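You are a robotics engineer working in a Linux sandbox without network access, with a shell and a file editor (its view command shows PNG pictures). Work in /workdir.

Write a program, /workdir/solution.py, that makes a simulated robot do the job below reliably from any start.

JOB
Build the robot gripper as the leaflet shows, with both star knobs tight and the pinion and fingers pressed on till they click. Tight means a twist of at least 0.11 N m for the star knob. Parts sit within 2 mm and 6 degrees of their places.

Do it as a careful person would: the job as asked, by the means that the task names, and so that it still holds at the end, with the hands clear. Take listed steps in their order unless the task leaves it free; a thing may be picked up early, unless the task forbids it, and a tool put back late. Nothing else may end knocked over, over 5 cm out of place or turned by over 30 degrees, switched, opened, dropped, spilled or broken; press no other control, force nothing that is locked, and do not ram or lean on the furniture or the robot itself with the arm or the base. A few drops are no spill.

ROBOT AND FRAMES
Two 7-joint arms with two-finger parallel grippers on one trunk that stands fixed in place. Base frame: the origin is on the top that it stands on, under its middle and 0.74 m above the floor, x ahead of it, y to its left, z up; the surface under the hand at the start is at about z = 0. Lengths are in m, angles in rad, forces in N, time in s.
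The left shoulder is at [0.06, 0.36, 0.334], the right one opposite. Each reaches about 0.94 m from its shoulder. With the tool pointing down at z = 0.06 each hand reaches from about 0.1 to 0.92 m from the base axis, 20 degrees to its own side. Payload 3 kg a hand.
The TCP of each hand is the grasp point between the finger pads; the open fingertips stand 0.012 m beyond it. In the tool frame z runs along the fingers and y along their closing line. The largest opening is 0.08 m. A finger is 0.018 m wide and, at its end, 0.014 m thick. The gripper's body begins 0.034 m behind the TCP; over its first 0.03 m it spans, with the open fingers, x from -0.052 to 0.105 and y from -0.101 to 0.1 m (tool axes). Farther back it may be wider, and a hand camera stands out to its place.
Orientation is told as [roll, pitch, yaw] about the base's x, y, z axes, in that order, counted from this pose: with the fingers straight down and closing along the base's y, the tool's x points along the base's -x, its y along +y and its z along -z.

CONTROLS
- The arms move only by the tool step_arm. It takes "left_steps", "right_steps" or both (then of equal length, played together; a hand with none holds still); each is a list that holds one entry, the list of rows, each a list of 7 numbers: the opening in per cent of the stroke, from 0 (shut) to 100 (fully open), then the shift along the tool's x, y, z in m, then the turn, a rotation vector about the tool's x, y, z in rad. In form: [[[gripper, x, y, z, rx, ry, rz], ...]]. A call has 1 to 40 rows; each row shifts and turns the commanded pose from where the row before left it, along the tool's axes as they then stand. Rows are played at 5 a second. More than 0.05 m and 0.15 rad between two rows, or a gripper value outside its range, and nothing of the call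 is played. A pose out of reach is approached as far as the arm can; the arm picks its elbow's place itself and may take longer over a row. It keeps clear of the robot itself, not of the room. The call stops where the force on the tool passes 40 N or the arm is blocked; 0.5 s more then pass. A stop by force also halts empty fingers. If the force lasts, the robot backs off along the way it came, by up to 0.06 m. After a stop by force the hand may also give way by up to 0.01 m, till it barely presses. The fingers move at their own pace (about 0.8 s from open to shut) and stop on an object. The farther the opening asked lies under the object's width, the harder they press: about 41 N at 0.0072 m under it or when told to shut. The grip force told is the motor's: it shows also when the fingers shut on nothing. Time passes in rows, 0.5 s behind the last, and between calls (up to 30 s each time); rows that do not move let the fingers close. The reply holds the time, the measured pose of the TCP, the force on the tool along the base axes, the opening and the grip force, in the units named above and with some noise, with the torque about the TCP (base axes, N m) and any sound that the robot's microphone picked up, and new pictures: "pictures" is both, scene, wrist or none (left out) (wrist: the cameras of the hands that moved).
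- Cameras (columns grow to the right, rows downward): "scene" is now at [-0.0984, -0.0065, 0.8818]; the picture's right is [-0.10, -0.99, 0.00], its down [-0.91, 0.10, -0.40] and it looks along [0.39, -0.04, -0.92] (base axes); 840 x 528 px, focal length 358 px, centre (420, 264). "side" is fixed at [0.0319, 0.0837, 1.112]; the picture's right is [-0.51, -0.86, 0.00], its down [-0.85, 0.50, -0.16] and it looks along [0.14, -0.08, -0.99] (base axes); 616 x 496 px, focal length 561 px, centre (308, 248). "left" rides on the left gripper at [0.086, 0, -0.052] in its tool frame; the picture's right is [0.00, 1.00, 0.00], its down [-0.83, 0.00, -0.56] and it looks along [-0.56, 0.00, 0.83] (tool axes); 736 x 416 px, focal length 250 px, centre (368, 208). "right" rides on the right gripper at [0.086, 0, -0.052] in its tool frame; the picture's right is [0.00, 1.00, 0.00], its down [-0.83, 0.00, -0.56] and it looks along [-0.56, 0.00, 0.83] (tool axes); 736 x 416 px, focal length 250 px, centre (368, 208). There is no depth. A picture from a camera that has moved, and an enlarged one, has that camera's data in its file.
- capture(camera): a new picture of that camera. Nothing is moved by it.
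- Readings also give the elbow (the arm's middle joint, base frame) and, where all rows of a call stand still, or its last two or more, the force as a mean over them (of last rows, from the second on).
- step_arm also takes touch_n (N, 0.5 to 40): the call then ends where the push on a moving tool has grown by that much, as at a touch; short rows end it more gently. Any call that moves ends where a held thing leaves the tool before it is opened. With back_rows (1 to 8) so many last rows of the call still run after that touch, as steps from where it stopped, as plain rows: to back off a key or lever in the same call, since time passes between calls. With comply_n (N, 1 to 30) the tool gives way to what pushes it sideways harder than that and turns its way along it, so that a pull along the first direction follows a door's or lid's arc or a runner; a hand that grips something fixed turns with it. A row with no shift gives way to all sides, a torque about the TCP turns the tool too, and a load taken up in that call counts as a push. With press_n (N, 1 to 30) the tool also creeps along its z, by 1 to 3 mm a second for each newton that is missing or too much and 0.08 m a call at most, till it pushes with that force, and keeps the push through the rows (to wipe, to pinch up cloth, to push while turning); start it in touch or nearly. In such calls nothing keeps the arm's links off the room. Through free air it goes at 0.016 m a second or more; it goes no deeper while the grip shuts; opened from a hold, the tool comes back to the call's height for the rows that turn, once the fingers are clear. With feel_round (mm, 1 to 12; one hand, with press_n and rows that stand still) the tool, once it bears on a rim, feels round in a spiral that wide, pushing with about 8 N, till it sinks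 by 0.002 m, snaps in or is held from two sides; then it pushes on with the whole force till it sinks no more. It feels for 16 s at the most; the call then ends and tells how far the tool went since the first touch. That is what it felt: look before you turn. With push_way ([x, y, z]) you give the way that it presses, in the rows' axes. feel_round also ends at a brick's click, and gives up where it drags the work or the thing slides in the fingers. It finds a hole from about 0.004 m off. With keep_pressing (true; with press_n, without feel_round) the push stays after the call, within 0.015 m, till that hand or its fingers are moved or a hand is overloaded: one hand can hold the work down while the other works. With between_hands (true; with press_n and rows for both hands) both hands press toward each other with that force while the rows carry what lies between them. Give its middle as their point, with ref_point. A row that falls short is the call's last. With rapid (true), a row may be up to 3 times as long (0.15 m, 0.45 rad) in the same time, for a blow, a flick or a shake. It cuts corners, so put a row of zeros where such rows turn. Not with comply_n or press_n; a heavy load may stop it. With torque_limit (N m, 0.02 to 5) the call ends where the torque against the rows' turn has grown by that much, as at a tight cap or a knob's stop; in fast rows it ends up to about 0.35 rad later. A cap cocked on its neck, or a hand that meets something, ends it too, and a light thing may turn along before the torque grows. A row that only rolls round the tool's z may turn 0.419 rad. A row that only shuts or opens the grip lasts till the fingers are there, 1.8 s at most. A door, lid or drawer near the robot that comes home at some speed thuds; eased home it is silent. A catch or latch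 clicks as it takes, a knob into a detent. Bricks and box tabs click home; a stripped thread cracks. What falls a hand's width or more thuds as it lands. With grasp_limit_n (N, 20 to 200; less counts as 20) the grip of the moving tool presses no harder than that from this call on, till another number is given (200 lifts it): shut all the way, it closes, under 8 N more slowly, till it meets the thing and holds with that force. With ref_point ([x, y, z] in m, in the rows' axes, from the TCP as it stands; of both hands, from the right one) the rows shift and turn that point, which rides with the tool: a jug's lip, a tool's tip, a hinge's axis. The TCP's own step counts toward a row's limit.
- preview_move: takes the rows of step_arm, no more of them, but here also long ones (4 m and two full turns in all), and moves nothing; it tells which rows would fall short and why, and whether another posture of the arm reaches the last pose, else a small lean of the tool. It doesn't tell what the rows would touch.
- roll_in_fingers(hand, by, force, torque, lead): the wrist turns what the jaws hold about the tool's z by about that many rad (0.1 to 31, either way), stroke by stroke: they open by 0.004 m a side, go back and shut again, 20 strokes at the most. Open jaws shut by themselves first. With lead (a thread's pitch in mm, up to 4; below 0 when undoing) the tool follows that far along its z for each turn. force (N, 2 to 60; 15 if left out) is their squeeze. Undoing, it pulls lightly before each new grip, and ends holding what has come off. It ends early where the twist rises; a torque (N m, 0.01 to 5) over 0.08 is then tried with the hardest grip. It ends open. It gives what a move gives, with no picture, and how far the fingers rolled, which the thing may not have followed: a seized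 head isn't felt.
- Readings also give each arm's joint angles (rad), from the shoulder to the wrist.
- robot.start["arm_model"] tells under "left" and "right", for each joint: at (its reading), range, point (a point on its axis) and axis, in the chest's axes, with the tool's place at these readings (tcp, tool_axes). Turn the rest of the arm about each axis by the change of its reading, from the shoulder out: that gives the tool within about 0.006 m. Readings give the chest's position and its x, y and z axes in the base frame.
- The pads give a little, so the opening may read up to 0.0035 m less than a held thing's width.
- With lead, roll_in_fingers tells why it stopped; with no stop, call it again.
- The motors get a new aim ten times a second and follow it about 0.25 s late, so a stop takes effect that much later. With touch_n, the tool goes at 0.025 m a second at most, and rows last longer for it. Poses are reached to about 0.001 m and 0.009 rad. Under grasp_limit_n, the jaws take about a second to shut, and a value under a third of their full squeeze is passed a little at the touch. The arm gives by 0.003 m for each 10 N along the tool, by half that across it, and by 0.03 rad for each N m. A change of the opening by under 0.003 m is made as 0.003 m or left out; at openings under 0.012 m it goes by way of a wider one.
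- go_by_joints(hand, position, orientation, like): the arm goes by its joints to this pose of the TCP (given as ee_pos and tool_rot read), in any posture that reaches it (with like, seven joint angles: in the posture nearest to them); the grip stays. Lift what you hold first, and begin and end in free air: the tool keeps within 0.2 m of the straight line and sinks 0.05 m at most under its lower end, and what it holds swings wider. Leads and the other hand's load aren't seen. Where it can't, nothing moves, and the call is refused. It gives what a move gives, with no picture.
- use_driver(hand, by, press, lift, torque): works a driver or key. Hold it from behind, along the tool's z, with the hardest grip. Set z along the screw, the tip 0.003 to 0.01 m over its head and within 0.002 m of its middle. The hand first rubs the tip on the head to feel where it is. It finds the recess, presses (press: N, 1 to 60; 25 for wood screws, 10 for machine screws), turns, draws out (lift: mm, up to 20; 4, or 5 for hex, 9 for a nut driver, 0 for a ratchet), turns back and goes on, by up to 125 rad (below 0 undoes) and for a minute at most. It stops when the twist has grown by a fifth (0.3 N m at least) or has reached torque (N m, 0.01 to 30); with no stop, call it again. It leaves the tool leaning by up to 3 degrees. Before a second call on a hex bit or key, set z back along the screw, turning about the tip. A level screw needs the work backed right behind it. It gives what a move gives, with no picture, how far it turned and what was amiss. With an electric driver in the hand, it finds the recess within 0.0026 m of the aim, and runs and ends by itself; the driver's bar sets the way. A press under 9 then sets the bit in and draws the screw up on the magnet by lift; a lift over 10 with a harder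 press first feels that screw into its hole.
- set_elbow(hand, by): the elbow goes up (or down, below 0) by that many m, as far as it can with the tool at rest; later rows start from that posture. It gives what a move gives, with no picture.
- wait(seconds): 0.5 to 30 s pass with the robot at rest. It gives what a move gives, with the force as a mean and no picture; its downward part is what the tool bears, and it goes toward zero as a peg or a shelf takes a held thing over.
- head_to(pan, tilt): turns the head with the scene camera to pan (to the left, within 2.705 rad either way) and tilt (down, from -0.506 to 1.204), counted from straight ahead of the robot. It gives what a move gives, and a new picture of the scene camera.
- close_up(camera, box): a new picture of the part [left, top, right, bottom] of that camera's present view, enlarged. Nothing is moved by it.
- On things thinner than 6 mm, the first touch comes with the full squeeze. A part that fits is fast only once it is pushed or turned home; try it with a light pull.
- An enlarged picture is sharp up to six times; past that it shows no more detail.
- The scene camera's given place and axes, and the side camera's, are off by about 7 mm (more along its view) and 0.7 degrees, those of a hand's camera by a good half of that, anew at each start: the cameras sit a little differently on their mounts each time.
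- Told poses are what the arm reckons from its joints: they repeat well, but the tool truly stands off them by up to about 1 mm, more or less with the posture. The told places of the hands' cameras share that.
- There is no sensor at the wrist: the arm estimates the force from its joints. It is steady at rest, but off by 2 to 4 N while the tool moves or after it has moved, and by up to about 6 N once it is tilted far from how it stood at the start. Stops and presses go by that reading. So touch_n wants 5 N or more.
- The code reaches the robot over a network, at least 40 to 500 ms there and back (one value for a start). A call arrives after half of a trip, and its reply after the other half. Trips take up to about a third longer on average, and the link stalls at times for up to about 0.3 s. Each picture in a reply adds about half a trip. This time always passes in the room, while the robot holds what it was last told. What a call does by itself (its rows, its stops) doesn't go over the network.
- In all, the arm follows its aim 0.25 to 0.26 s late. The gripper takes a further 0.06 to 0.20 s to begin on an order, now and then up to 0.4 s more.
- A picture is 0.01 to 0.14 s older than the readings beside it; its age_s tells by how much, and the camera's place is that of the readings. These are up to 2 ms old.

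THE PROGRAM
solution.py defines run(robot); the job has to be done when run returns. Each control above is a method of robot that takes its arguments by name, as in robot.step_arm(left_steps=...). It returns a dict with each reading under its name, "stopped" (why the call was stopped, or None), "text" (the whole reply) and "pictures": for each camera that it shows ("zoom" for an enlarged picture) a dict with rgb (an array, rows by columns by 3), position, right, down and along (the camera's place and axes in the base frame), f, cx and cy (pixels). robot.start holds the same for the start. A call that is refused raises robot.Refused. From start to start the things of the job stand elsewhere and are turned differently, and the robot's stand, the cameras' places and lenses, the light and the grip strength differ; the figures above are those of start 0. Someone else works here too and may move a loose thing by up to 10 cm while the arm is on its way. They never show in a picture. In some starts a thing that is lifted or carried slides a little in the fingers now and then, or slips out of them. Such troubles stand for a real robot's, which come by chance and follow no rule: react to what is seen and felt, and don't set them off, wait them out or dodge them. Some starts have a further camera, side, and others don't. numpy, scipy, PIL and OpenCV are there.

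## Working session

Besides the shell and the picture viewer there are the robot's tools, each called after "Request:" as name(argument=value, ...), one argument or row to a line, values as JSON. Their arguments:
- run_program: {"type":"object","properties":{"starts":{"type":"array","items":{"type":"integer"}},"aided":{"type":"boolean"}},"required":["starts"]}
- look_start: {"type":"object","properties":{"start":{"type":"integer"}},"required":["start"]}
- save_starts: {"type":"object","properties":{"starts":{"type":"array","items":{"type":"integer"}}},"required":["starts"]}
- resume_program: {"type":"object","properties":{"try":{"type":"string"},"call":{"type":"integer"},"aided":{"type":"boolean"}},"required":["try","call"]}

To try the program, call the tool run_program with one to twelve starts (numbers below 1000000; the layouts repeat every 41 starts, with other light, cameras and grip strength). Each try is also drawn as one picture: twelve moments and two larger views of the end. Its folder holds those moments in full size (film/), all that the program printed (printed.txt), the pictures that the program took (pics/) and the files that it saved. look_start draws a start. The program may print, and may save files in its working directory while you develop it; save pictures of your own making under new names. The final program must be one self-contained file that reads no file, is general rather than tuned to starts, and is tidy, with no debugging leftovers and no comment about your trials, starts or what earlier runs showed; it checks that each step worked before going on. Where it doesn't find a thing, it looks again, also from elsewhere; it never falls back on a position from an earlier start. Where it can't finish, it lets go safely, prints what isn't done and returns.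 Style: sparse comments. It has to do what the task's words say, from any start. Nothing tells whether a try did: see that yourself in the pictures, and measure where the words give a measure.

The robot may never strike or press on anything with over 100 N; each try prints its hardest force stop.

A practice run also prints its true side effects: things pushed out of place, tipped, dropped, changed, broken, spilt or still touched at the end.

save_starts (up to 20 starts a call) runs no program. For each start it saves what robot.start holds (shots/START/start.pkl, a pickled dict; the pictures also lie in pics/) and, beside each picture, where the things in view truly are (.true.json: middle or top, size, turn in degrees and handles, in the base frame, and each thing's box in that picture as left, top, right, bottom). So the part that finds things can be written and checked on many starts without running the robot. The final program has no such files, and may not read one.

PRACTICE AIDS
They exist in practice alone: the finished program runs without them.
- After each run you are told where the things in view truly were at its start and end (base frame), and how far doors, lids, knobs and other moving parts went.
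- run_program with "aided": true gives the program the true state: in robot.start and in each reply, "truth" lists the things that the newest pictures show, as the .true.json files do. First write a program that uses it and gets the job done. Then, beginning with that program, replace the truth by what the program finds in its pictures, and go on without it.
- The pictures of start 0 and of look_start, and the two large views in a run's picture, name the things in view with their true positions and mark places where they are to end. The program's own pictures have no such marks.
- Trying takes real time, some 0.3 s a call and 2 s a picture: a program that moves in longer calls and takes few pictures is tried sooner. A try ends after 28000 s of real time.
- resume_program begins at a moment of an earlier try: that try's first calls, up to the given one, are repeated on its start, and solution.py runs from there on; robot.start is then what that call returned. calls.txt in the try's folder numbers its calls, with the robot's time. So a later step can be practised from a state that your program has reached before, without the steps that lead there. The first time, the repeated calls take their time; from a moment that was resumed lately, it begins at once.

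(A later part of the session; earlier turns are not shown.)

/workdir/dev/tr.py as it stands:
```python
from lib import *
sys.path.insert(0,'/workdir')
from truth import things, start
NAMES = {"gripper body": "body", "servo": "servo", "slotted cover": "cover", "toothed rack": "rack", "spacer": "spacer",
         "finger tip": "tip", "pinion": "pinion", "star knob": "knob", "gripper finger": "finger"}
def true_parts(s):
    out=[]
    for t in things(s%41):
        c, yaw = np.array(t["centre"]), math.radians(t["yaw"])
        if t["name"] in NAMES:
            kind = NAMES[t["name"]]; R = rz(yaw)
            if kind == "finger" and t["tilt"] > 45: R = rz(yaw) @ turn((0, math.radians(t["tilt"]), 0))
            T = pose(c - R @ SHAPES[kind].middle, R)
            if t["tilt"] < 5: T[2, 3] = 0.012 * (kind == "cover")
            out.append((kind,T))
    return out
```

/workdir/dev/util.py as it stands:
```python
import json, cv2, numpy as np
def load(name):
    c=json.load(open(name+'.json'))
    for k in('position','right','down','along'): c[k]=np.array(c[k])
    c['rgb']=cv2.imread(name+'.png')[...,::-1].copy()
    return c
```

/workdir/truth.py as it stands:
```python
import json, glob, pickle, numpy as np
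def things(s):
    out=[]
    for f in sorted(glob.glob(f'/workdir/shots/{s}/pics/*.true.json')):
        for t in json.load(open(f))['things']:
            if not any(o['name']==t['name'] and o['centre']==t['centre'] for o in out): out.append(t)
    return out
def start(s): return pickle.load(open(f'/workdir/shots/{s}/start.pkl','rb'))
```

```bash
cd /workdir && ls runs | tail -12; for s in 42 44 45 49 51 52 53 54; do echo == $s; grep -E "calibration view|mount " runs/030_start$s/log.txt | cut -c1-150; done
```

```text
026_start9
027_start5
028_start9
029_start9
030_start42
030_start44
030_start45
030_start49
030_start51
030_start52
030_start53
030_start54
== 42
[26 t44]   calibration view 0.62 [ 0.3 -0.2 -2.1 -4.2 -8.3 -1.1]
[26 t44]   calibration view 0.64 [ -0.9   0.8  -1.6   1.  -10.7  -1.1]
[26 t44]   calibration view 0.69 [-3.6 -3.5 -1.5  6.3  7.8 -1.3]
[26 t44]   calibration view 0.66 [-2.2 -4.4 -1.6 -2.4  8.6 -1.3]
[26 t44]   mount [ 1.88  0.21 -1.44 -7.81  3.69 -0.62] residual 0.153
[52 t96]   calibration view 0.67 [ 0.1 -0.1  0.  -1.  -5.6  1.2]
[52 t96]   calibration view 0.65 [-8.9 -0.7 -0.1 -7.3 -1.1  0.6]
[52 t96]   calibration view 0.68 [-9.8  8.5  0.1  3.8  4.   0.9]
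[52 t96]   calibration view 0.73 [-0.5  9.1  0.1 12.5 -0.9  1.1]
[52 t96]   mount [ -0.19  -4.24  -3.12   4.69 -10.44   1.47] residual 0.114
== 44
[26 t46]   calibration view 0.54 [ 0.  -0.2 -0.9 -5.5 -0.4  0.1]
[26 t46]   calibration view 0.64 [ 0.7  1.4 -0.9 -2.5  1.4 -0.3]
[26 t46]   calibration view 0.64 [ 5.  -1.1 -1.   1.3  3.6 -0.3]
[26 t46]   calibration view 0.67 [ 4.6 -2.4 -0.8  1.1  1.9  0.1]
[26 t46]   mount [-1.49 -1.7  -1.98 -3.18 -3.67  5.9 ] residual 0.122
[39 t76]   calibration view 0.68 [-0.6  2.  -4.4  0.6  1.8  0.3]
[39 t76]   calibration view 0.69 [-2.2  3.7 -4.2  0.5  2.7  0.6]
[39 t76]   calibration view 0.68 [-8.2 -4.5 -4.4 -3.9 -0.1  0.8]
[39 t76]   calibration view 0.73 [-5.9 -5.9 -4.5 -2.8 -0.7  0.7]
[39 t76]   mount [ 2.61 -1.18 -6.1   1.01 -4.35  3.78] residual 0.151
== 45
[118 t161]   calibration view 0.59 [-0.4 -0.1 -5.   2.4  0.8 -0.1]
[118 t161]   calibration view 0.65 [-1.7  1.8 -4.7  3.2  3.1 -0.1]
[118 t161]   calibration view 0.65 [-9.  -2.2 -4.8 -4.8  3.5 -0.5]
[118 t161]   calibration view 0.62 [-7.9 -4.1 -4.9 -5.5  1.  -0.4]
[118 t161]   mount [-3.49  3.63 -3.03 -4.   -1.54 -1.05] residual 0.097
[143 t217]   calibration view 0.47 [  0.9   1.8   6.3 -12.2  17.5   7.9]
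[143 t217]   calibration view 0.62 [ -0.3   2.5   8.9  -5.5 -21.5   2.9]
[143 t217]   calibration view 0.38 [ -3.6 -10.7   4.3 -61.8 -16.6   5.8]
[143 t217]   calibration view 0.53 [  0.2 -10.5   6.5 -49.8 -18.1   1.4]
[143 t217]   mount [ 4.52 -2.1   7.53 -0.16  3.55  2.47] residual 0.288
== 49
[26 t43]   calibration view 0.53 [ 1.2  0.9 -2.5 24.   4.9  1.4]
[26 t43]   calibration view 0.48 [ 4.1 -2.6 -2.8  8.1 -2.7 -0. ]
[26 t43]   calibration view 0.6 [ -9.4 -11.7  -2.8  -7.   -1.7   0.3]
[26 t43]   calibration view 0.58 [-11.8  -8.2  -3.   -5.8   1.5   0.7]
[26 t43]   mount [-2.27 -4.45 -6.35 -0.21 -8.15 -5.06] residual 0.188
[51 t100]   calibration view 0.72 [ 0.1  0.1 -1.9  4.5 -3.   0.1]
[51 t100]   calibration view 0.76 [ 2.3  0.7 -1.8  5.8 -1.1  0.9]
[51 t100]   calibration view 0.73 [ 0.8  7.7 -1.7 -7.2  2.2  0.2]
[51 t100]   calibration view 0.74 [-1.   7.4 -1.8 -7.9 -0.  -0.2]
[51 t100]   mount [ 5.02  1.52 -1.13  1.63 -6.19 -0.85] residual 0.098
== 51
[25 t42]   calibration view 0.69 [-0.2  0.5  3.   4.6 -3.7  3.6]
[25 t42]   calibration view 0.71 [-2.   2.1  3.   5.4 -0.4  2.6]
[25 t42]   calibration view 0.74 [-7.6 -4.5  3.2  0.9  1.6  4.1]
[25 t42]   calibration view 0.76 [-5.6 -5.8  3.3  1.  -0.   3.1]
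[25 t42]   mount [-1.27  1.04  4.66 -2.5  -4.51  1.72] residual 0.124
[37 t66]   calibration view 0.6 [ 0.6  0.2  2.5  0.7  5.8 -1.3]
[37 t66]   calibration view 0.66 [ 0.7 -0.   2.8  3.9  3.3 -0.7]
[37 t66]   calibration view 0.65 [-0.6 -0.2  3.   4.2 -5.  -1.5]
[37 t66]   calibration view 0.7 [-0.8  0.3  2.8  3.1 -4.6 -0.4]
[37 t66]   mount [-0.88 -0.75  2.81  2.23  0.24  5.75] residual 0.133
== 52
[34 t63]   calibration view 0.7 [-0.1 -0.1 -0.4 -2.1  1.6 -0.2]
[34 t63]   calibration view 0.72 [ 0.7 -0.  -0.1 -4.6  1.8  0.3]
[34 t63]   calibration view 0.72 [ 1.1 -0.4 -0.2 -1.6  1.   0.1]
[34 t63]   calibration view 0.72 [ 0.5 -1.1 -0.3 -3.1  1.9  0.2]
[34 t63]   mount [ 0.31  0.9   0.18  2.11 -3.54  1.33] residual 0.17
[48 t98]   calibration view 0.63 [-0.9 -1.2  3.2  1.6 -1.6 -0.6]
[48 t98]   calibration view 0.61 [ 0.7  1.1  3.4  1.9  0.3 -0.8]
[48 t98]   calibration view 0.64 [-8.7 -0.6  3.5 -3.3 -1.1 -0.6]
[48 t98]   calibration view 0.63 [-6.3 -2.3  3.7 -2.1 -2.1 -0.5]
[48 t98]   mount [3.49 1.78 5.12 2.58 1.51 1.11] residual 0.085
== 53
[25 t41]   calibration view 0.68 [-3.   1.9 -6.7 -9.9 -7.1  4.5]
[25 t41]   calibration view 0.76 [ -4.6   0.2  -6.5  -4.6 -13.6   4.2]
[25 t41]   calibration view 0.79 [ 1.8 -5.8 -6.2 11.4  6.8  4.5]
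[25 t41]   calibration view 0.76 [ 3.4 -4.1 -6.5  6.  11.7  4.6]
[25 t41]   mount [  1.31  -2.82  -8.65 -13.84  -1.45  -1.51] residual 0.088
[37 t63]   calibration view 0.75 [-2.4 -0.3 -4.4 -2.1 -4.5  0.1]
[37 t63]   calibration view 0.68 [-2.8 -0.9 -4.5 -3.5 -2.4  3.5]
[37 t63]   calibration view 0.77 [-4.1  0.4 -4.2  1.1  3.5  3.4]
[37 t63]   calibration view 0.74 [-3.8  0.8 -4.3  4.9  1.6  3.2]
[37 t63]   mount [ 0.05  2.3  -3.34 -4.56 -0.18 -3.02] residual 0.102
== 54
[35 t70]   calibration view 0.68 [ 0.  -0.1 -1.5 -2.7 -0.5 -0.1]
[35 t70]   calibration view 0.53 [-0.8 -1.7 -1.6  0.8  3.8  0.6]
[35 t70]   calibration view 0.72 [-0.3  0.2 -1.6 -0.2  0.2  0.3]
[35 t70]   calibration view 0.73 [-0.4 -1.7 -1.5 -1.5 -0.5  0.7]
[35 t70]   mount [ 1.52  1.17 -1.   -1.53 -4.08 -4.92] residual 0.296
[51 t116]   calibration view 0.71 [ -0.1  -0.2   5.3 -10.8   4.3   0.3]
[51 t116]   calibration view 0.69 [-4.3  9.4  5.3  7.2  7.2 -0.3]
[51 t116]   calibration view 0.7 [-5.5  6.5  5.1  1.8 10.7 -0.1]
[51 t116]   calibration view 0.68 [-3.   0.7  5.3 -8.5  7.8 -0.2]
[51 t116]   mount [ 3.1  -4.49  3.15  2.08 14.79 -2.75] residual 0.098
```

```bash
cd /workdir && ls dev; ls runs/030_start45 | head -30; ls runs/030_start45/pics | head -40; cat dev/ed.py; cat dev/lib.py | head -80
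```

```text
allmock.sh
base.py
body.pkl
body2.pkl
diag.py
ed.py
hooks.py
lib.py
mock.py
pmodels.py
probe_data.pkl
resume.py
st.py
state66.pkl
t1.py
t10.py
t11.py
t12.py
t13.py
t14.py
t15.py
t16.py
t17.py
t18.py
t19.py
t2.py
t20.py
t21.py
t22.py
t23.py
t24.py
t25.py
t26.py
t3.py
t30.py
t31.py
t32.py
t33.py
t34.py
t35.py
t36.py
t37.py
t38.py
t39.py
t4.py
t40.py
t41.py
t42.py
t43.py
t5.py
t6.py
t7.py
t8.py
t9.py
tr.py
tri.py
util.py
x0.py
x1.py
x2.py
x3.py
x4.py
x4s.py
x5.py
x6.py
x7.py
x8.py
x9.py
xres.py
c0000_kit.state
c0058_trouble.state
c0144_servo.state
c0162_pinion.state
c0184_rack.state
c0205_rack.state
c0236_spacer.state
c0255_spacer.state
c0276_cover.state
c0296_knob.state
c0316_knob.state
c0385_knob.state
c0429_knob.state
c0499_finger.state
c0544_trouble.state
c0577_trouble.state
c0610_trouble.state
c0643_trouble.state
c0676_trouble.state
c0709_trouble.state
c0742_trouble.state
c0775_trouble.state
calls.txt
film
film.png
log.txt
pics
printed.txt
s0058_see_body.jpg
s0058_see_body.pkl
000_left.json
000_left.png
000_right.json
000_right.png
000_scene.json
000_scene.png
000_side.json
000_side.png
006_scene.json
006_scene.png
007_left.json
007_left.png
008_right.json
008_right.png
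009_zoom.json
009_zoom.png
010_zoom.json
010_zoom.png
012_zoom.json
012_zoom.png
013_zoom.json
013_zoom.png
014_zoom.json
014_zoom.png
016_zoom.json
016_zoom.png
017_zoom.json
017_zoom.png
018_zoom.json
018_zoom.png
019_zoom.json
019_zoom.png
021_zoom.json
021_zoom.png
022_scene.json
022_scene.png
023_zoom.json
023_zoom.png
024_zoom.json
024_zoom.png
def sub(f,a,b):
    f='/workdir/'+f; s=open(f).read(); assert s.count(a)==1,(f,s.count(a),a); open(f,'w').write(s.replace(a,b))
def cut(f,a,b,new=''):
    """replaces from the start of a up to (not including) b"""
    f='/workdir/'+f; s=open(f).read(); assert s.count(a)==1,(f,s.count(a),a); i=s.index(a); j=s.index(b,i+1) if b else len(s)
    open(f,'w').write(s[:i]+new+s[j:])
import glob, sys
sys.path.insert(0,'/workdir/dev')
for _f in sorted(glob.glob('/workdir/src/[0-9]*.py')):
    exec(compile(open(_f).read(),_f,'exec'))
from util import load
def draw(view, items, scale=1.0, flip=True, others=None):
    im=cv2.resize(view.rgb[...,::-1].copy(),None,fx=scale,fy=scale,interpolation=cv2.INTER_CUBIC)
    for k,(shape,T) in enumerate(items):
        oth=[o for o in items if o[1] is not T] if others is None else others
        idx,uv,n,w=view.edges(shape,T,margin=0)
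        for p in (uv+0.5)*scale-0.5:
            cv2.circle(im,(int(round(p[0]*16)),int(round(p[1]*16))),14,[(0,255,0),(255,0,255),(255,255,0),(0,255,255)][k%4],-1,cv2.LINE_AA,4)
    return im[::-1,::-1].copy() if flip else im
def sheet(ims,cols,out):
    h=max(i.shape[0] for i in ims); w=max(i.shape[1] for i in ims)
    M=np.zeros(((len(ims)+cols-1)//cols*h,cols*w,3),np.uint8)
    for k,i in enumerate(ims): M[k//cols*h:k//cols*h+i.shape[0],k%cols*w:k%cols*w+i.shape[1]]=i
    cv2.imwrite(out,M)
np.set_printoptions(precision=3,suppress=True,linewidth=160)
def note(*a): print(*a)
def snap(*a,**k): pass
import pickle, json
def snapview(path):
    """View from a snap's pkl + the raw picture (found by camera pose)."""
    d=pickle.load(open(path,'rb')); import os
    for f in glob.glob(os.path.dirname(path)+'/pics/*.json'):
        if f.endswith('true.json'): continue
        c=json.load(open(f))
        if abs(c['f']-d['f'])<0.06 and dist(c['position'],d['told'][:3,3])<1.5e-4 and abs(c['cx']-0.5-d['c'][0])<0.6 and abs(c['cy']-0.5-d['c'][1])<0.6:
            v=View(load(f[:-5]),offset(d['told'],d['T']),d['tool']); return v,d['poses']
VERBOSE=False
def mm(x): return np.round(np.asarray(x) * 1000, 1)
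def say(*a): print(*a)
def trace(*a): pass
```

```bash
cd /workdir && grep -vE "rows |swing|>" runs/030_start45/log.txt | sed -n 1,75p | cut -c1-200; cat dev/util.py | head -30
```

```text
[0 t0] ## finding the kit
[7 t9]   refit carton 1.17 [  0.   0. -20.]
[7 t9] bulky carton True 1.22 [ 0.448 -0.579] 2
[7 t9]   refit leaflet 0.88 [-4.  4.  0.]
[7 t9] bulky leaflet True 0.96 [ 0.516 -0.107] 0
[7 t9]   refit leaflet 0.92 [-2.  0.  0.]
[7 t9] bulky leaflet False 0.92 [0.498 0.657] 0
[7 t9]   seen cover 0.8 [ 0.419 -0.291  0.014] up [0. 0. 1.] 90
[8 t9]   seen servo 0.74 [0.321 0.127 0.02 ] up [0. 0. 1.] -118
[8 t9]   seen pinion 0.74 [0.481 0.014 0.004] up [-0. -0.  1.] -173
[8 t9]   seen rack 0.59 [ 0.374 -0.087  0.018] up [0. 0. 1.] 128
[8 t9]   seen rack 0.55 [0.494 0.113 0.018] up [0. 0. 1.] 82
[8 t9]   seen spacer 0.75 [ 0.303 -0.133  0.009] up [0. 0. 1.] 0
[8 t9]   seen spacer 0.71 [0.235 0.186 0.009] up [0. 0. 1.] 0
[8 t9]   seen knob 0.52 [ 0.327 -0.171  0.007] up [0. 0. 1.] 12
[8 t9]   seen tip 0.74 [ 0.412 -0.147  0.014] up [0. 0. 1.] 59
[9 t9]   seen spacer 0.76 [ 0.303 -0.133  0.009] up [0. 0. 1.] 0
[9 t9]   seen knob 0.72 [ 0.344 -0.41   0.007] up [0. 0. 1.] 20
[9 t9]   seen knob 0.52 [ 0.327 -0.171  0.007] up [0. 0. 1.] 12
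[9 t9]   seen finger 0.81 [ 0.331 -0.255  0.007] up [-0.994  0.    -0.113] -108
[9 t9]   seen finger 0.8 [ 0.485 -0.341  0.007] up [-0.994  0.    -0.113] 89
[9 t9]   seen tip 0.72 [ 0.254 -0.202  0.014] up [0. 0. 1.] 122
[11 t9]   seen servo 0.74 [0.321 0.127 0.02 ] up [0. 0. 1.] -118
[17 t9] search body None
[54 t74]   seen body 0.34 [0.313 0.673 0.029] up [0. 0. 1.] -90
[58 t78] identify body left [np.float64(0.15), np.float64(0.16), np.float64(0.1), np.float64(0.09), np.float64(0.06)] [114.  164.6   1. ] up [0. 0. 1.] z -0.3
[58 t78] TROUBLE Lost("the body isn't where it was") 
[58 t78] search body None
[108 t145]   seen body 0.6 [0.164 0.012 0.029] up [0. 0. 1.] -135
[112 t151] identify body left [np.float64(0.49)] [ -8.5 -10.5  -2.7] up [0. 0. 1.] z -4.0
[118 t161]   calibration view 0.59 [-0.4 -0.1 -5.   2.4  0.8 -0.1]
[118 t161]   calibration view 0.65 [-1.7  1.8 -4.7  3.2  3.1 -0.1]
[118 t161]   calibration view 0.65 [-9.  -2.2 -4.8 -4.8  3.5 -0.5]
[118 t161]   calibration view 0.62 [-7.9 -4.1 -4.9 -5.5  1.  -0.4]
[118 t161]   mount [-3.49  3.63 -3.03 -4.   -1.54 -1.05] residual 0.097
[119 t161] identify body left [np.float64(0.69), np.float64(0.59)] [ 0.1 -0.  -0.2] up [0. 0. 1.] z -0.2
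[119 t161] site [0.158 0.005 0.03 ] -2.36 None
[119 t161]   shift body 130 285 5 [np.float64(3.7), np.float64(3.6), np.float64(3.8), np.float64(3.8), np.float64(4.0)]
[122 t178] identify body left [np.float64(0.66), np.float64(0.55)] [-0.2 -0.2  0. ] up [0. 0. 1.] z -0.1
[124 t183]   low 0.57 [-0.2 -0.2  0.   0.   0.   0.3] joint [-0.  -0.   0.2  0.   0.   0.7]
[126 t185]   shut body 0.0559 0.59 [0.  0.1 0.  0.  0.  0.1] hold [ 0.3  0.2  0.4  2.6 -0.3 -2.1]
[130 t194]   put body [ 0.  -0.2 -7.4 -4.6 -5.3  6.1] height 7.4 [-0.3  0.3 -2.4]
[132 t197] site [0.3   0.    0.031] -2.62 1.8724439074368926
[137 t207] identify body right [np.float64(0.41)] [ 3.1 -1.8 -0.3] up [0. 0. 1.] z -0.3
[143 t217]   calibration view 0.47 [  0.9   1.8   6.3 -12.2  17.5   7.9]
[143 t217]   calibration view 0.62 [ -0.3   2.5   8.9  -5.5 -21.5   2.9]
[143 t217]   calibration view 0.38 [ -3.6 -10.7   4.3 -61.8 -16.6   5.8]
[143 t217]   calibration view 0.53 [  0.2 -10.5   6.5 -49.8 -18.1   1.4]
[143 t217]   mount [ 4.52 -2.1   7.53 -0.16  3.55  2.47] residual 0.288
[144 t217] identify body right [np.float64(0.79), np.float64(0.68)] [1.2 0.3 2.1] up [0. 0. 1.] z 2.1
[144 t217] ## fitting a servo
[147 t223] identify servo right [np.float64(0.44), np.float64(0.33), np.float64(0.47)] [6.6 6.1 1.5] up [0. 0. 1.] z 0.9
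[149 t228]   low 0.3 [-1.2 -1.4  0.   0.   0.   0.4] joint [0.  0.4 1.2 0.  0.  0.9]
[151 t230]   shut servo 0.0192 0.37 [0.1 0.4 0.  0.  0.  4.9] hold [-0.1  0.3  1.4 -1.6  1.6  5.2]
[154 t233] identify body right [np.float64(0.69), np.float64(0.63)] [ 0.  -0.5  0.1] up [0. 0. 1.] z 2.2
[156 t237]   held servo 0.35 0.43 0.3 [-0.3  0.   0.4  0.3 10.  -2.6] w 0.0192
[157 t237]   low 0.64 [-0.4 -0.3  0.   0.   0.  -1.4] joint [-0.2 -0.2 -0.   0.   0.  -0.5]
[159 t242]   in servo 0 0 [-0.9 -0.2  8.2 -1.6  1.6  0.1] [ 1.3  0.7 -1.6]
[162 t245] identify body right [np.float64(0.65)] [ 1.   0.5 -0.6] up [0. 0. 1.] z 1.6
[162 t245]   member servo 0.39 [ 0.3  0.1 -0.4  0.   0.  -4.2]
[162 t245] ## fitting a pinion
[165 t253] identify pinion right [np.float64(0.66), np.float64(0.66)] [1.3 1.7 0.5] up [-0. -0.  1.] z 0.5
[166 t253]   refit leaflet 0.6 [6. 4. 0.]
[168 t257]   low 0.47 [ 1.8 -0.1  0.   0.   0.  -1.4] joint [-0.8 -0.5  1.5  0.   0.   5.8]
[170 t259]   shut pinion 0.0251 0.66 [-0.   0.5  0.  -0.  -0.  -7.2] hold [-0.9  0.3  2.3 -2.1  1.2  0.6]
[173 t263] identify body right [np.float64(0.67)] [-2.4  0.3 -0. ] up [0. 0. 1.] z 1.5
[175 t267]   held pinion 0.67 0.75 0.1 [-0.4 -0.   0.3 -0.9  7.1 -1. ] w 0.0251
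[176 t267]   low 0.59 [ 0.6 -0.   0.   0.   0.   0.4] joint [ 0.3 -0.   0.2  0.   0.   0.9]
[178 t272]   in pinion 0 0 [ 0.2 -0.1  3.2 -4.1  0.8 -2.5] [ 0.9 -0.6 -1.5]
[179 t275]   press pinion 14 53.8 [-1.7 -5.  12.6] 0.0251
[180 t277]   press pinion 22 50.0 [-0.4 -5.2 20.6] 0.0254
[184 t281] identify body right [np.float64(0.65)] [-0.2 -0.5 -0.1] up [0. 0. 1.] z 1.6
[184 t281]   member pinion 0.6 [    0.8     0.5     2.7    -0.     -0.  -3134.5]
[184 t281] ## fitting a rack
[187 t286] identify rack right [np.float64(0.63), np.float64(0.53)] [ 1.  -2.1  0.4] up [0. 0. 1.] z -0.1
import json, cv2, numpy as np
def load(name):
    c=json.load(open(name+'.json'))
    for k in('position','right','down','along'): c[k]=np.array(c[k])
    c['rgb']=cv2.imread(name+'.png')[...,::-1].copy()
    return c
```

View /workdir/runs/030_start45/pics/006_scene.png

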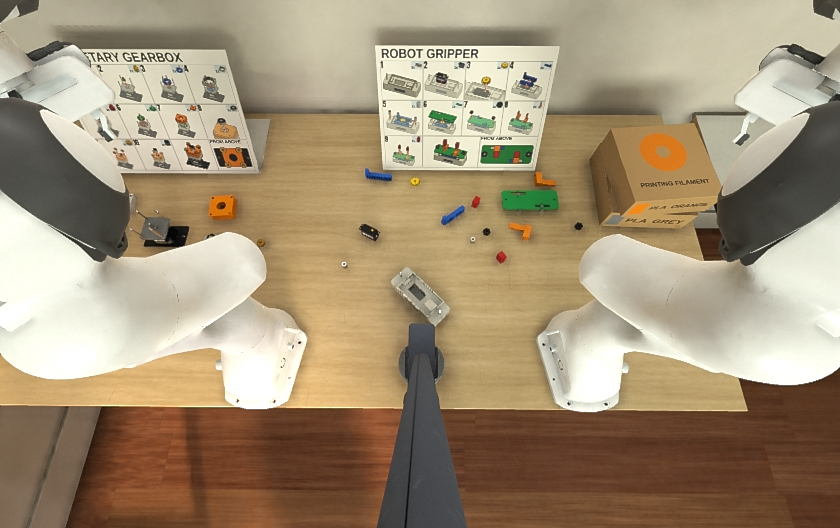

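```bash
cd /workdir && grep -l "spot(" dev/*.py; grep -l "hand_eye" dev/*.py; sed -n 1,200p dev/mock.py; cat dev/allmock.sh
```

```text
dev/t20.py
dev/t21.py
dev/t22.py
dev/mock.py
dev/t8.py
"""Kinematic mock: vision returns the belief, the arms follow by IK. usage: mock.py [-v] layouts..."""
import sys, time, os
os.environ["OMP_NUM_THREADS"] = os.environ["OPENBLAS_NUM_THREADS"] = "1"
sys.path.insert(0, '/workdir/dev')
import lib
from tr import true_parts, things, start, NAMES
g = vars(lib)
globals().update({k: v for k, v in g.items() if not k.startswith('__')})
V = '-v' in sys.argv
EV = []
def ev(*a):
    line = " ".join(map(str, a))
    if line not in EV[-3:]: EV.append(line)
    if V: print(*a)
g['note'] = (lambda *a: print("   ", *a) if not str(a[0]).startswith(("   rows", "   swing")) else None) if V else (lambda *a: None)
g['say'] = ev
g['_S'] = {"truth": []}
g['dump'] = lambda *a: None
g['resumed'] = lambda job, tasks: tasks
g['checkpoint'] = lambda job, name, left: ev("##", name) if V else None
g['print'] = ev


class Fake:
    class Refused(Exception): pass
    def __init__(self, s):
        st = start(s); self.pictures = st["pictures"]
        self.q = {h: SIGN[h] * np.array(st[h + "_joint angles"]) + ZERO[h] for h in HANDS}
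        self.w = {h: 0.08 for h in HANDS}; self.expect = 0; self.t = 0; self.n = 0; self.short = 0
        self.aim = {h: chain(h, self.q[h])[7] for h in HANDS}
        self.start = dict(self.reply(), pictures=self.pictures)
    def reply(self, text="", stopped=None):
        self.n += 1
        if self.n > 1500: raise SystemError("too many calls")
        r = dict(text=text, stopped=stopped, time=self.t)
        for h in HANDS:
            T = chain(h, self.q[h])[7]
            r.update({h + "_ee_pos": T[:3, 3], h + "_tool_rot": Rotation.from_matrix(T[:3, :3] @ DOWN).as_euler("xyz"), h + "_grip_width": self.w[h],
                      h + "_joint angles": (self.q[h] - ZERO[h]) * SIGN[h], h + "_contact_force": np.zeros(3)})
        return r
    def ik(self, h, T):
        q = self.q[h]
        f = postures(h, T, q7=np.clip(q[6] + np.linspace(-0.5, 0.5, 101), -2.85, 2.85), margin=0.0)
        if not len(f): return None
        b = f[np.linalg.norm(f - q, axis=1).argmin()]
        return b if dist(b, q) < 0.7 or apart(h, b, q) < 0.06 else None
    def step_arm(self, left_steps=None, right_steps=None, **o):
        h = "left" if left_steps else "right"; rows = (left_steps or right_steps)[0]
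        assert 1 <= len(rows) <= 40
        for r in rows:
            assert 0 <= r[0] <= 100 and dist(r[1:4]) <= 0.05 and dist(r[4:]) <= (0.419 if dist(r[1:6]) < 1e-9 else 0.15), r
            self.aim[h] = nudge(self.aim[h], np.array(r[1:]))
            q = self.ik(h, self.aim[h]) if dist(r[1:6]) > 1e-9 else self.q[h] + np.eye(7)[6] * r[6]
            if q is not None and abs(q[6]) > 2.87: q = None
            if q is None: self.short += 1; V and ev("  SHORT", h, np.round(self.aim[h][:3, 3], 3), np.round(self.q[h], 2))
            else: self.q[h] = q
            self.w[h] = r[0] * 0.0008 if r[0] > 0 else self.w[h] if self.w[h] <= self.expect + 1e-6 or self.held.get(h) else self.expect
            self.held[h] = r[0] == 0
            self.t += max(0.2, dist(r[1:4]) / 0.025 * ("touch_n" in o))
        self.t += 0.8
        return self.reply("heard: snap" if "press_n" in o else "")
    held = {}
    def go_by_joints(self, hand, position, orientation, like):
        q = SIGN[hand] * np.array(like) + ZERO[hand]
        self.t += 1.5 + np.abs(q - self.q[hand]).max() * 1.0
        self.q[hand] = q; self.aim[hand] = chain(hand, q)[7]
        return self.reply()
    def roll_in_fingers(self, hand, by, **o):
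        self.t += 3 * by; self.w[hand] = 0.027; self.held[hand] = False; self.rolls = getattr(self, "rolls", 0) + 1
        self.q[hand] = self.q[hand] + np.eye(7)[6] * by; self.aim[hand] = chain(hand, self.q[hand])[7]
        return self.reply("rose to the torque" if self.rolls % 4 == 0 or o["force"] > 20 else "")


class Blind:
    def __init__(self, tool): self.screens, self.tool = [], tool
def look(self, *a, **k): self.link.robot.t += 0.5; self.link.robot.n += 1; return Blind(self.T)
Arm.look = look
_shut = Arm.shut
def shut(self, width): self.link.robot.expect = width; return _shut(self, width)
Arm.shut = shut
g['triangulate'] = lambda steep, low, shape, T, spin: (T, 1.0)
g['slide'] = lambda view, shape, T, *a, **k: (T, 1.0)
g['hand_eye'] = lambda views, shape, T: (np.zeros(6), T)
Job.glance = lambda *a, **k: None
Job.has_slid = lambda *a: False
def measure(self, view, n, ranges):
    kind, S = self.body.members[n]
    return (lifted(S, -1.0 * MM) if kind == "knob" and S[2, 3] > 0.0535 else S), 1.0
Job.measure = measure
def identify(self, arm, thing):
    thing.source, thing.merit = None, 1.0
    return arm.look()
Job.identify = identify
def search(self, kind, near=None): raise SystemError("search " + kind)
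Job.search = search
def survey(self):
    self.things, self.bulky, self.clutter = [], [], [Clutter(at(600), (0.44, 2.4, 0.29))]
    for arm in self.arms: arm.glide(pose((-0.04, 0, max(0.36 - arm.T[2, 3], 0))) @ arm.T)
    for arm in self.arms: self.park(arm)
    self.clutter = []
    populate(self, LAYOUT)
def populate(self, s):
    for kind, T in true_parts(s):
        self.things.append(Thing(kind, grounded(SHAPES[kind], T, RESTS[kind][0][2, 3]), 0.6, object()))
    for t in things(s):
        c, yaw = np.array(t["centre"]), math.radians(t["yaw"])
        if t["name"] == "leaflet":
            a = wrap(yaw + PI / 2, PI); self.bulky.append(Bulky("leaflet", (*(c[:2] - 0.0965 * np.array([math.cos(a), math.sin(a)])), a)))
        elif "carton of" in t["name"]: self.bulky.append(Bulky("carton", (*c[:2], wrap(yaw, PI / 2))))
        elif t["name"] not in NAMES and t["foot_top_z"][1] > 0:
            self.clutter.append(Clutter(pose((*c[:2], 0), rz(yaw)), (*t["size"][:2], t["foot_top_z"][1])))
    ev("missing", [k for k, n in (("body",1),("servo",1),("pinion",1),("rack",2),("spacer",2),("cover",1),("knob",2),("finger",2),("tip",2)) if len(self.loose(k)) < n]) if len(self.things) < 14 else None
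Job.survey = survey
_shift = Job.shift
def shift(self, thing, prospect):
    before = thing.T; t0 = time.process_time()
    r = _shift(self, thing, prospect)
    ev("shift", thing.kind, r, "up" if thing.T[2, 2] > before[2, 2] + 0.3 else "", np.round(thing.T[:2, 3], 2), f"{time.process_time() - t0:.0f}s")
    return r
Job.shift = shift

if __name__ == "__main__":
    for LAYOUT in [int(a) for a in sys.argv[1:] if a.isdigit()]:
        EV.clear(); Fake.held = {}; robot = Fake(LAYOUT); t0 = time.process_time()
        try: lib.run(robot)
        except SystemError as e: ev("ABORT", e)
        print(f"L{LAYOUT} calls {robot.n} t {robot.t:.0f} short {robot.short} cpu {time.process_time() - t0:.0f} |", " | ".join(e[:150] for e in EV[:30]) if not V else "", flush=True)
cd /workdir
L=${@:-$(seq 0 40)}
echo $L | tr ' ' '\n' | timeout 1500 xargs -P2 -n1 python dev/mock.py > /tmp/m0.txt 2>&1
sort -V /tmp/m0.txt | sed 's/Not done.*//; s/shift finger True up/F/g; s/The gripper is built./OK/; s/site \[[^|]*None | //; s/shift //g; s/ True / /g; s/ *0.031//g; s/TROUBLE Trouble/!/g; s/\(\.[0-9][0-9]\)[0-9]\{5,\}/\1/g; s/  */ /g; s/Stopped, since.*/STOP/' | cut -c1-380
```

```bash
cd /workdir && cat dev/st.py dev/diag.py dev/t43.py; ls shots | tr '\n' ' '; ls shots/4 shots/4/pics
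```

```text
from diag import *
src=open('/workdir/dev/hooks.py').read()
exec(src[src.index('def restore'):src.index('STATE = None')])
def job_from(f):
    state=pickle.load(open(f,'rb')); s=int(f.split('_start')[1].split('/')[0])%41
    Fake.held={}; job=Job(Fake(s)); restore(job,state)
    for a,q in zip(job.arms,state['q']): job.link.robot.q[a.hand]=q; job.link.robot.aim[a.hand]=chain(a.hand,q)[7]; job.link.robot.w[a.hand]=state['now'][a.hand+'_grip_width']
    job.link.now=job.link.robot.reply()
    return job
def plan_picture(job,out,s=None):
    k=900; im=np.full((int(0.9*k),int(1.6*k),3),255,np.uint8)
    px=lambda P: np.c_[(0.75-P[:,1])*k,(0.75-P[:,0])*k].astype(np.int32)
    def poly(boxes,col,name=None):
        for T,h in boxes:
            C=put(T,np.array(list(itertools.product(*[(-a,a) for a in h]))))
            cv2.polylines(im,[cv2.convexHull(px(C))],True,col,1)
        if name: cv2.putText(im,name,tuple(px(C[:1])[0].tolist()),0,0.4,col,1)
    poly(MAST,(0,0,0))
    for h in HANDS:
        for b in BASE_BALLS[h]: cv2.circle(im,tuple(px(b[None,:3])[0].tolist()),int(b[3]*k),(150,150,150),1)
    for t in job.everything(): poly(t.boxes(),(0,0,255) if t.kind=='clutter' else (255,0,0) if t in job.bulky else (0,130,0),t.kind+(f"{t.size[2]*1000:.0f}" if t.kind=='clutter' else f"{t.merit:.1f}" if getattr(t,'merit',1)<1 else ''))
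    cv2.imwrite(out,im)
def explain(job,kind):
    for t in job.loose(kind):
        for a in job.arms:
            print(kind,np.round(t.middle,3),a.hand,[why(job,a,t,lifted(G,max(MM-pad_height(G,g.width),0)),g.width) for g in FITS[kind].grips for k in range(0,SPINS.get(kind,1),max(SPINS.get(kind,1)//6,1)) for G in [t.T@at(yaw=2*PI*k/SPINS.get(kind,1))@g.T]])
            from collections import Counter
            print('   regrips',Counter(why(job,a,t,lifted(G,max(MM-pad_height(G,g.width),0)),g.width) for g in regrips(kind,t.T) for k in range(SPINS.get(kind,1) if kind=='cover' else 1) for G in [t.T@at(yaw=PI*k)@g.T]).most_common(8))
if __name__=='__main__':
    job=job_from(sys.argv[1]); plan_picture(job,sys.argv[3] if len(sys.argv)>3 else '/workdir/v/p.png'); explain(job,sys.argv[2])
from mock import *
import mock
def why(job, arm, thing, G, width):
    sp = job.space(arm, width + 0.012, [thing])
    path = [pose(UP * RISE * k) @ G for k in np.linspace(1, 0, 6)]
    room = sp.tool_room(path).min()
    if room <= MM:
        B = carried(np.array(path), sp.tool)
        best = min([(float((clearance(t.boxes(), B[..., :3]) - B[..., 3]).min()), t.kind) for t in job.everything([thing])]
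                   + [(float((clearance(MAST, B[..., :3]) - B[..., 3]).min()), "mast"), (float(ball_gap(B, sp.base).min()), "ownbase"), (float(ball_gap(B, sp.balls).min()), "otherarm"), (float((B[..., 2] - B[..., 3]).min() + 0.002), "floor")])
        return f"{best[1]}{best[0]*1000:.0f}"
    f = [postures(arm.hand, T, margin=0.05) for T in (path[0], path[-1])]
    if not all(len(x) for x in f): return "reach"
    if not sp.stance([path[0], path[-1]]): return f"armroom{sp.arm_room(f[1]).max()*1000:.0f}"
    return "OK"
def make(s):
    Fake.held = {}; job = Job(Fake(s)); populate(job, s)
    for a in job.arms: job.link.robot.q[a.hand] = PARKED[a.hand].copy()
    job.link.now = job.link.robot.reply(); job.find_body()
    return job
if __name__ == "__main__":
    for s in map(int, sys.argv[1:]):
        job = make(s)
        for t in job.things:
            if t.kind == "body" or not t.upright: continue
            res = {a.hand[0]: [why(job, a, t, lifted(G, max(MM - pad_height(G, g.width), 0)), g.width) for g in FITS[t.kind].grips[:4 if t.kind=="tip" else 1 if t.kind in SPINS else 2] for k in range(0, SPINS.get(t.kind, 1), 2 if SPINS.get(t.kind,1) > 8 else 1) for G in [t.T @ at(yaw=2 * PI * k / SPINS.get(t.kind, 1)) @ g.T]] for a in job.arms}
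            if not all("OK" in r for r in res.values()): print(s, t.kind, np.round(t.middle[:2], 2), {k: ("OK" if "OK" in v else sorted(set(v))[:4]) for k, v in res.items()})
from diag import *
from collections import Counter
s=int(sys.argv[1]); kind=sys.argv[2]; job=make(s)
if len(sys.argv)>3: job.things=[t for t in job.things if t.kind in sys.argv[3].split(',')+[kind]]
for t in job.loose(kind):
    print(kind,np.round(t.middle,3),round(math.degrees(heading(t.T))))
    grips=regrips(kind,t.T)
    spins=SPINS.get(kind,1) if t.upright else 1
    for a in job.arms:
        res={}
        for g in grips:
            tilt=round(math.degrees(math.acos(-np.clip((t.T@g.T)[2,2],-1,1))))
            for k in range(spins):
                G=t.T@at(yaw=2*PI*k/spins)@g.T
                res.setdefault(tilt//10*10,[]).append(why(job,a,t,lifted(G,max(MM-pad_height(G,g.width),0)),g.width))
        for tilt,r in sorted(res.items()):
            import re
            best={}
            for x in r:
                m=re.match(r'([a-zA-Z]+)(-?\d*)',x); best.setdefault(m[1],[]).append(int(m[2] or 0))
            print('  ',a.hand,tilt,{k:(len(v),max(v)) for k,v in best.items()})
0 1 10 11 12 13 14 15 16 17 18 19 2 20 21 22 23 24 25 26 27 28 29 3 30 31 32 33 34 35 36 37 38 39 4 40 41 42 5 6 7 8 82 9 shots/4:
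pics
start.pkl

shots/4/pics:
000_left.json
000_left.png
000_left.true.json
000_right.json
000_right.png
000_right.true.json
000_scene.json
000_scene.png
000_scene.true.json
000_side.json
000_side.png
000_side.true.json
```

```bash
cd /workdir && (timeout 250 python dev/t43.py 2 pinion body; timeout 250 python dev/t43.py 30 knob body; timeout 250 python dev/t43.py 12 tip body) 2>&1 | cut -c1-220 | head -70
```

```text
pinion [ 0.146 -0.266  0.004] -154
   left 0 {'otherarm': (96, -23)}
   left 10 {'otherarm': (64, -15)}
   left 20 {'otherarm': (64, -7)}
   left 30 {'otherarm': (32, -16)}
   left 40 {'otherarm': (32, -10)}
   right 0 {'ownbase': (96, -23)}
   right 10 {'ownbase': (64, -15)}
   right 20 {'ownbase': (64, -7)}
   right 30 {'ownbase': (32, -16)}
   right 40 {'ownbase': (32, -10)}
knob [ 0.135 -0.265  0.007] -151
   left 0 {'otherarm': (72, -35)}
   left 10 {'otherarm': (192, -15)}
   left 20 {'otherarm': (192, -9)}
   left 30 {'otherarm': (96, -3)}
   left 40 {'otherarm': (72, -10)}
   right 0 {'ownbase': (72, -35)}
   right 10 {'ownbase': (192, -15)}
   right 20 {'ownbase': (192, -9)}
   right 30 {'ownbase': (96, -3)}
   right 40 {'ownbase': (72, -10)}
knob [ 0.289 -0.223  0.006] 149
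   left 0 {'OK': (64, 0), 'body': (8, -12)}
   left 10 {'OK': (144, 0), 'armroom': (22, 23), 'body': (26, -3)}
   left 20 {'body': (42, 0), 'armroom': (58, 27), 'OK': (92, 0)}
   left 30 {'body': (38, 0), 'armroom': (32, 22), 'OK': (26, 0)}
   left 40 {'body': (34, 0), 'armroom': (24, 21), 'OK': (12, 0), 'reach': (2, 0)}
   right 0 {'OK': (60, 0), 'armroom': (4, 49), 'body': (8, -12)}
   right 10 {'OK': (158, 0), 'armroom': (8, 62), 'body': (26, -3)}
   right 20 {'body': (42, 0), 'OK': (140, 0), 'armroom': (10, 41)}
   right 30 {'body': (38, 0), 'armroom': (16, 47), 'OK': (32, 0), 'reach': (10, 0)}
   right 40 {'body': (34, 0), 'armroom': (12, 31), 'OK': (18, 0), 'reach': (8, 0)}
tip [0.296 0.041 0.014] -13
   left 0 {'OK': (24, 0)}
   left 10 {'OK': (50, 0), 'body': (14, 1)}
   left 20 {'OK': (66, 0), 'body': (46, 0)}
   left 30 {'body': (36, -2), 'OK': (28, 0)}
   left 40 {'body': (24, -1), 'OK': (16, 0)}
   left 50 {'body': (6, -1), 'OK': (2, 0)}
   right 0 {'OK': (24, 0)}
   right 10 {'OK': (50, 0), 'body': (14, 1)}
   right 20 {'OK': (66, 0), 'body': (46, 0)}
   right 30 {'body': (36, -2), 'OK': (28, 0)}
   right 40 {'body': (24, -1), 'OK': (16, 0)}
   right 50 {'body': (6, -1), 'OK': (2, 0)}
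tip [ 0.306 -0.382  0.014] 87
   left 0 {'armroom': (20, 35), 'reach': (4, 0)}
   left 10 {'reach': (28, 0), 'OK': (20, 0), 'armroom': (16, 24)}
   left 20 {'reach': (56, 0), 'armroom': (20, 21), 'OK': (36, 0)}
   left 30 {'reach': (32, 0), 'armroom': (14, -27), 'OK': (18, 0)}
   left 40 {'reach': (20, 0), 'armroom': (10, -55), 'OK': (10, 0)}
   left 50 {'OK': (4, 0), 'reach': (4, 0)}
   right 0 {'OK': (20, 0), 'armroom': (4, 32)}
   right 10 {'OK': (46, 0), 'armroom': (18, 104)}
   right 20 {'OK': (70, 0), 'armroom': (42, 66)}
   right 30 {'OK': (48, 0), 'reach': (14, 0), 'armroom': (2, 50)}
   right 40 {'OK': (28, 0), 'reach': (10, 0), 'armroom': (2, 45)}
   right 50 {'OK': (8, 0)}
```

```bash
cd /workdir && (timeout 250 python dev/t43.py 6 cover body; timeout 250 python dev/t43.py 24 cover body; timeout 250 python dev/t43.py 40 finger body) 2>&1 | cut -c1-220 | head -70
```

```text
cover [ 0.379 -0.32   0.014] -87
   left 0 {'leaflet': (20, -7)}
   left 10 {'leaflet': (38, -7), 'body': (2, -10)}
   left 20 {'leaflet': (36, -8), 'body': (4, -17)}
   right 0 {'leaflet': (20, -7)}
   right 10 {'leaflet': (38, -7), 'body': (2, -10)}
   right 20 {'leaflet': (36, -8), 'body': (4, -17)}
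cover [ 0.432 -0.124  0.014] -91
   left 0 {'leaflet': (20, -16)}
   left 10 {'leaflet': (40, -15)}
   left 20 {'leaflet': (40, -16)}
   right 0 {'leaflet': (20, -16)}
   right 10 {'leaflet': (40, -15)}
   right 20 {'leaflet': (40, -16)}
finger [ 0.141 -0.218  0.007] -93
   left 0 {'otherarm': (15, -6), 'armroom': (3, 2)}
   left 10 {'body': (4, -3), 'OK': (6, 0), 'otherarm': (34, -2), 'armroom': (4, -13)}
   left 20 {'body': (16, -3), 'otherarm': (49, -3), 'OK': (1, 0)}
   left 30 {'body': (14, -3), 'otherarm': (19, -9)}
   left 40 {'body': (12, -10), 'otherarm': (14, -10)}
   right 0 {'ownbase': (15, -6), 'armroom': (2, 21), 'OK': (1, 0)}
   right 10 {'body': (4, -3), 'OK': (4, 0), 'ownbase': (34, -2), 'armroom': (2, 13), 'reach': (4, 0)}
   right 20 {'body': (16, -3), 'ownbase': (49, -3), 'reach': (1, 0)}
   right 30 {'body': (14, -3), 'ownbase': (19, -9)}
   right 40 {'body': (12, -10), 'ownbase': (14, -10)}
finger [ 0.177 -0.308  0.007] -108
   left 0 {'otherarm': (18, -24)}
   left 10 {'otherarm': (48, -6)}
   left 20 {'body': (7, -7), 'otherarm': (59, 1)}
   left 30 {'body': (3, -13), 'otherarm': (29, -1), 'OK': (1, 0)}
   left 40 {'OK': (5, 0), 'otherarm': (21, -18)}
   right 0 {'ownbase': (18, -24)}
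   right 10 {'ownbase': (48, -6)}
   right 20 {'body': (7, -7), 'ownbase': (59, 1)}
   right 30 {'body': (3, -13), 'ownbase': (29, -1), 'reach': (1, 0)}
   right 40 {'armroom': (1, 6), 'OK': (4, 0), 'ownbase': (21, -18)}
```

```bash
cd /workdir && ls runs/030_start53/*.state | tail -12; grep -vE "rows |swing|>" runs/030_start53/log.txt | grep -nE "tip|carton|TROUBLE" | cut -c1-200 | head -60; python - <<'E'
import sys; sys.path.insert(0,'/workdir/dev')
from tr import *
for t in things(12):
    if 'carton' in t['name'] or 'tip' in t['name']: print(t['name'],t['centre'],t['size'],t['yaw'],t.get('foot_top_z'))
E
```

```text
runs/030_start53/c0439_finger.state
runs/030_start53/c0508_finger.state
runs/030_start53/c0547_tip.state
runs/030_start53/c0567_tip.state
runs/030_start53/c0573_trouble.state
runs/030_start53/c0575_trouble.state
runs/030_start53/c0576_trouble.state
runs/030_start53/c0577_trouble.state
runs/030_start53/c0578_trouble.state
runs/030_start53/c0579_trouble.state
runs/030_start53/c0580_trouble.state
runs/030_start53/c0581_trouble.state
2:[8 t10]   refit carton 1.09 [ 6.  4. 60.]
3:[8 t10] bulky carton True 1.25 [ 0.447 -0.453] -2
18:[9 t10]   seen tip 0.61 [0.291 0.05  0.014] up [0. 0. 1.] -11
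22:[12 t10]   seen tip 0.66 [ 0.299 -0.367  0.014] up [0. 0. 1.] 84
108:[179 t281] TROUBLE Trouble('the spacer slid in the jaws') 
115:[197 t310] TROUBLE Trouble('the spacer slid in the jaws') 
194:[356 t785] TROUBLE Trouble('the right arm finds no free way') 
200:[370 t823] TROUBLE Trouble("the hands didn't get to the knob together") 
240:[461 t1202]   refit carton 0.2 [ 6. -4. 20.]
281:[547 t1379] ## fitting a tip
282:[550 t1385] identify tip right [np.float64(0.77), np.float64(0.77)] [-0.6  5.5 -0.1] up [0. 0. 1.] z -0.1
284:[554 t1390]   shut tip 0.0207 0.81 [0.  0.2 0.  0.  0.  9.3] hold [-0.   0.3  0.5  2.5  1.5  6.6]
287:[559 t1400]   held tip 0.82 0.86 0.0 [ 0.2 -0.  -0.1  1.1  2.1  1.1] w 0.0207
289:[562 t1407]   in tip 0 0 [ 0.2 -0.6  0.6 -2.5  1.5 -2.6] [-1.1  0.8  2.2]
290:[563 t1409]   press tip 16 107.0 [ 0.1 -1.6 15.5] 0.0207
292:[567 t1413]   member tip 0.67 [  0.8  -0.7   0.2   0.    0.  -18.2]
293:[567 t1413] ## fitting a tip
294:[567 t1413]   shift tip 156 130 5 [np.float64(7.9), np.float64(7.9), np.float64(7.7), np.float64(7.7), np.float64(8.2)]
295:[572 t1429] identify tip right [np.float64(0.67), np.float64(0.67)] [ 1.5 -6.9  0.1] up [0. 0. 1.] z 0.1
296:[573 t1429]   refit carton 0.3 [ 2.  8. 20.]
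297:[573 t1429]   shift tip 156 0 0 []
298:[573 t1429] TROUBLE Trouble('no hand gets to the tip') 
299:[575 t1431]   refit carton 0.67 [ -4. -12.  40.]
300:[575 t1431]   shift tip 156 0 0 []
301:[575 t1431] TROUBLE Trouble('no hand gets to the tip') 
302:[576 t1431]   refit carton 0.67 [0. 0. 0.]
303:[576 t1431]   shift tip 156 0 0 []
304:[576 t1431] TROUBLE Trouble('no hand gets to the tip') 
305:[577 t1431]   refit carton 0.65 [0. 0. 0.]
306:[577 t1431]   shift tip 156 0 0 []
307:[577 t1431] TROUBLE Trouble('no hand gets to the tip') 
308:[578 t1431]   refit carton 0.65 [  0.   0. -20.]
309:[578 t1431]   shift tip 156 0 0 []
310:[578 t1431] TROUBLE Trouble('no hand gets to the tip') 
311:[579 t1431]   refit carton 0.68 [ 0.  0. 20.]
312:[579 t1431]   shift tip 156 0 0 []
313:[579 t1431] TROUBLE Trouble('no hand gets to the tip') 
314:[580 t1431]   refit carton 0.65 [  0.   0. -20.]
315:[580 t1431]   shift tip 156 0 0 []
316:[580 t1431] TROUBLE Trouble('no hand gets to the tip') 
317:[581 t1431]   refit carton 0.65 [0. 0. 0.]
318:[581 t1431]   shift tip 156 0 0 []
319:[581 t1431] TROUBLE Trouble('no hand gets to the tip') 
finger tip [0.296, 0.041, 0.014] [0.015, 0.021, 0.028] -13.0 [0.0, 0.028]
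finger tip [0.306, -0.382, 0.014] [0.015, 0.021, 0.028] 87.0 [0.0, 0.028]
```

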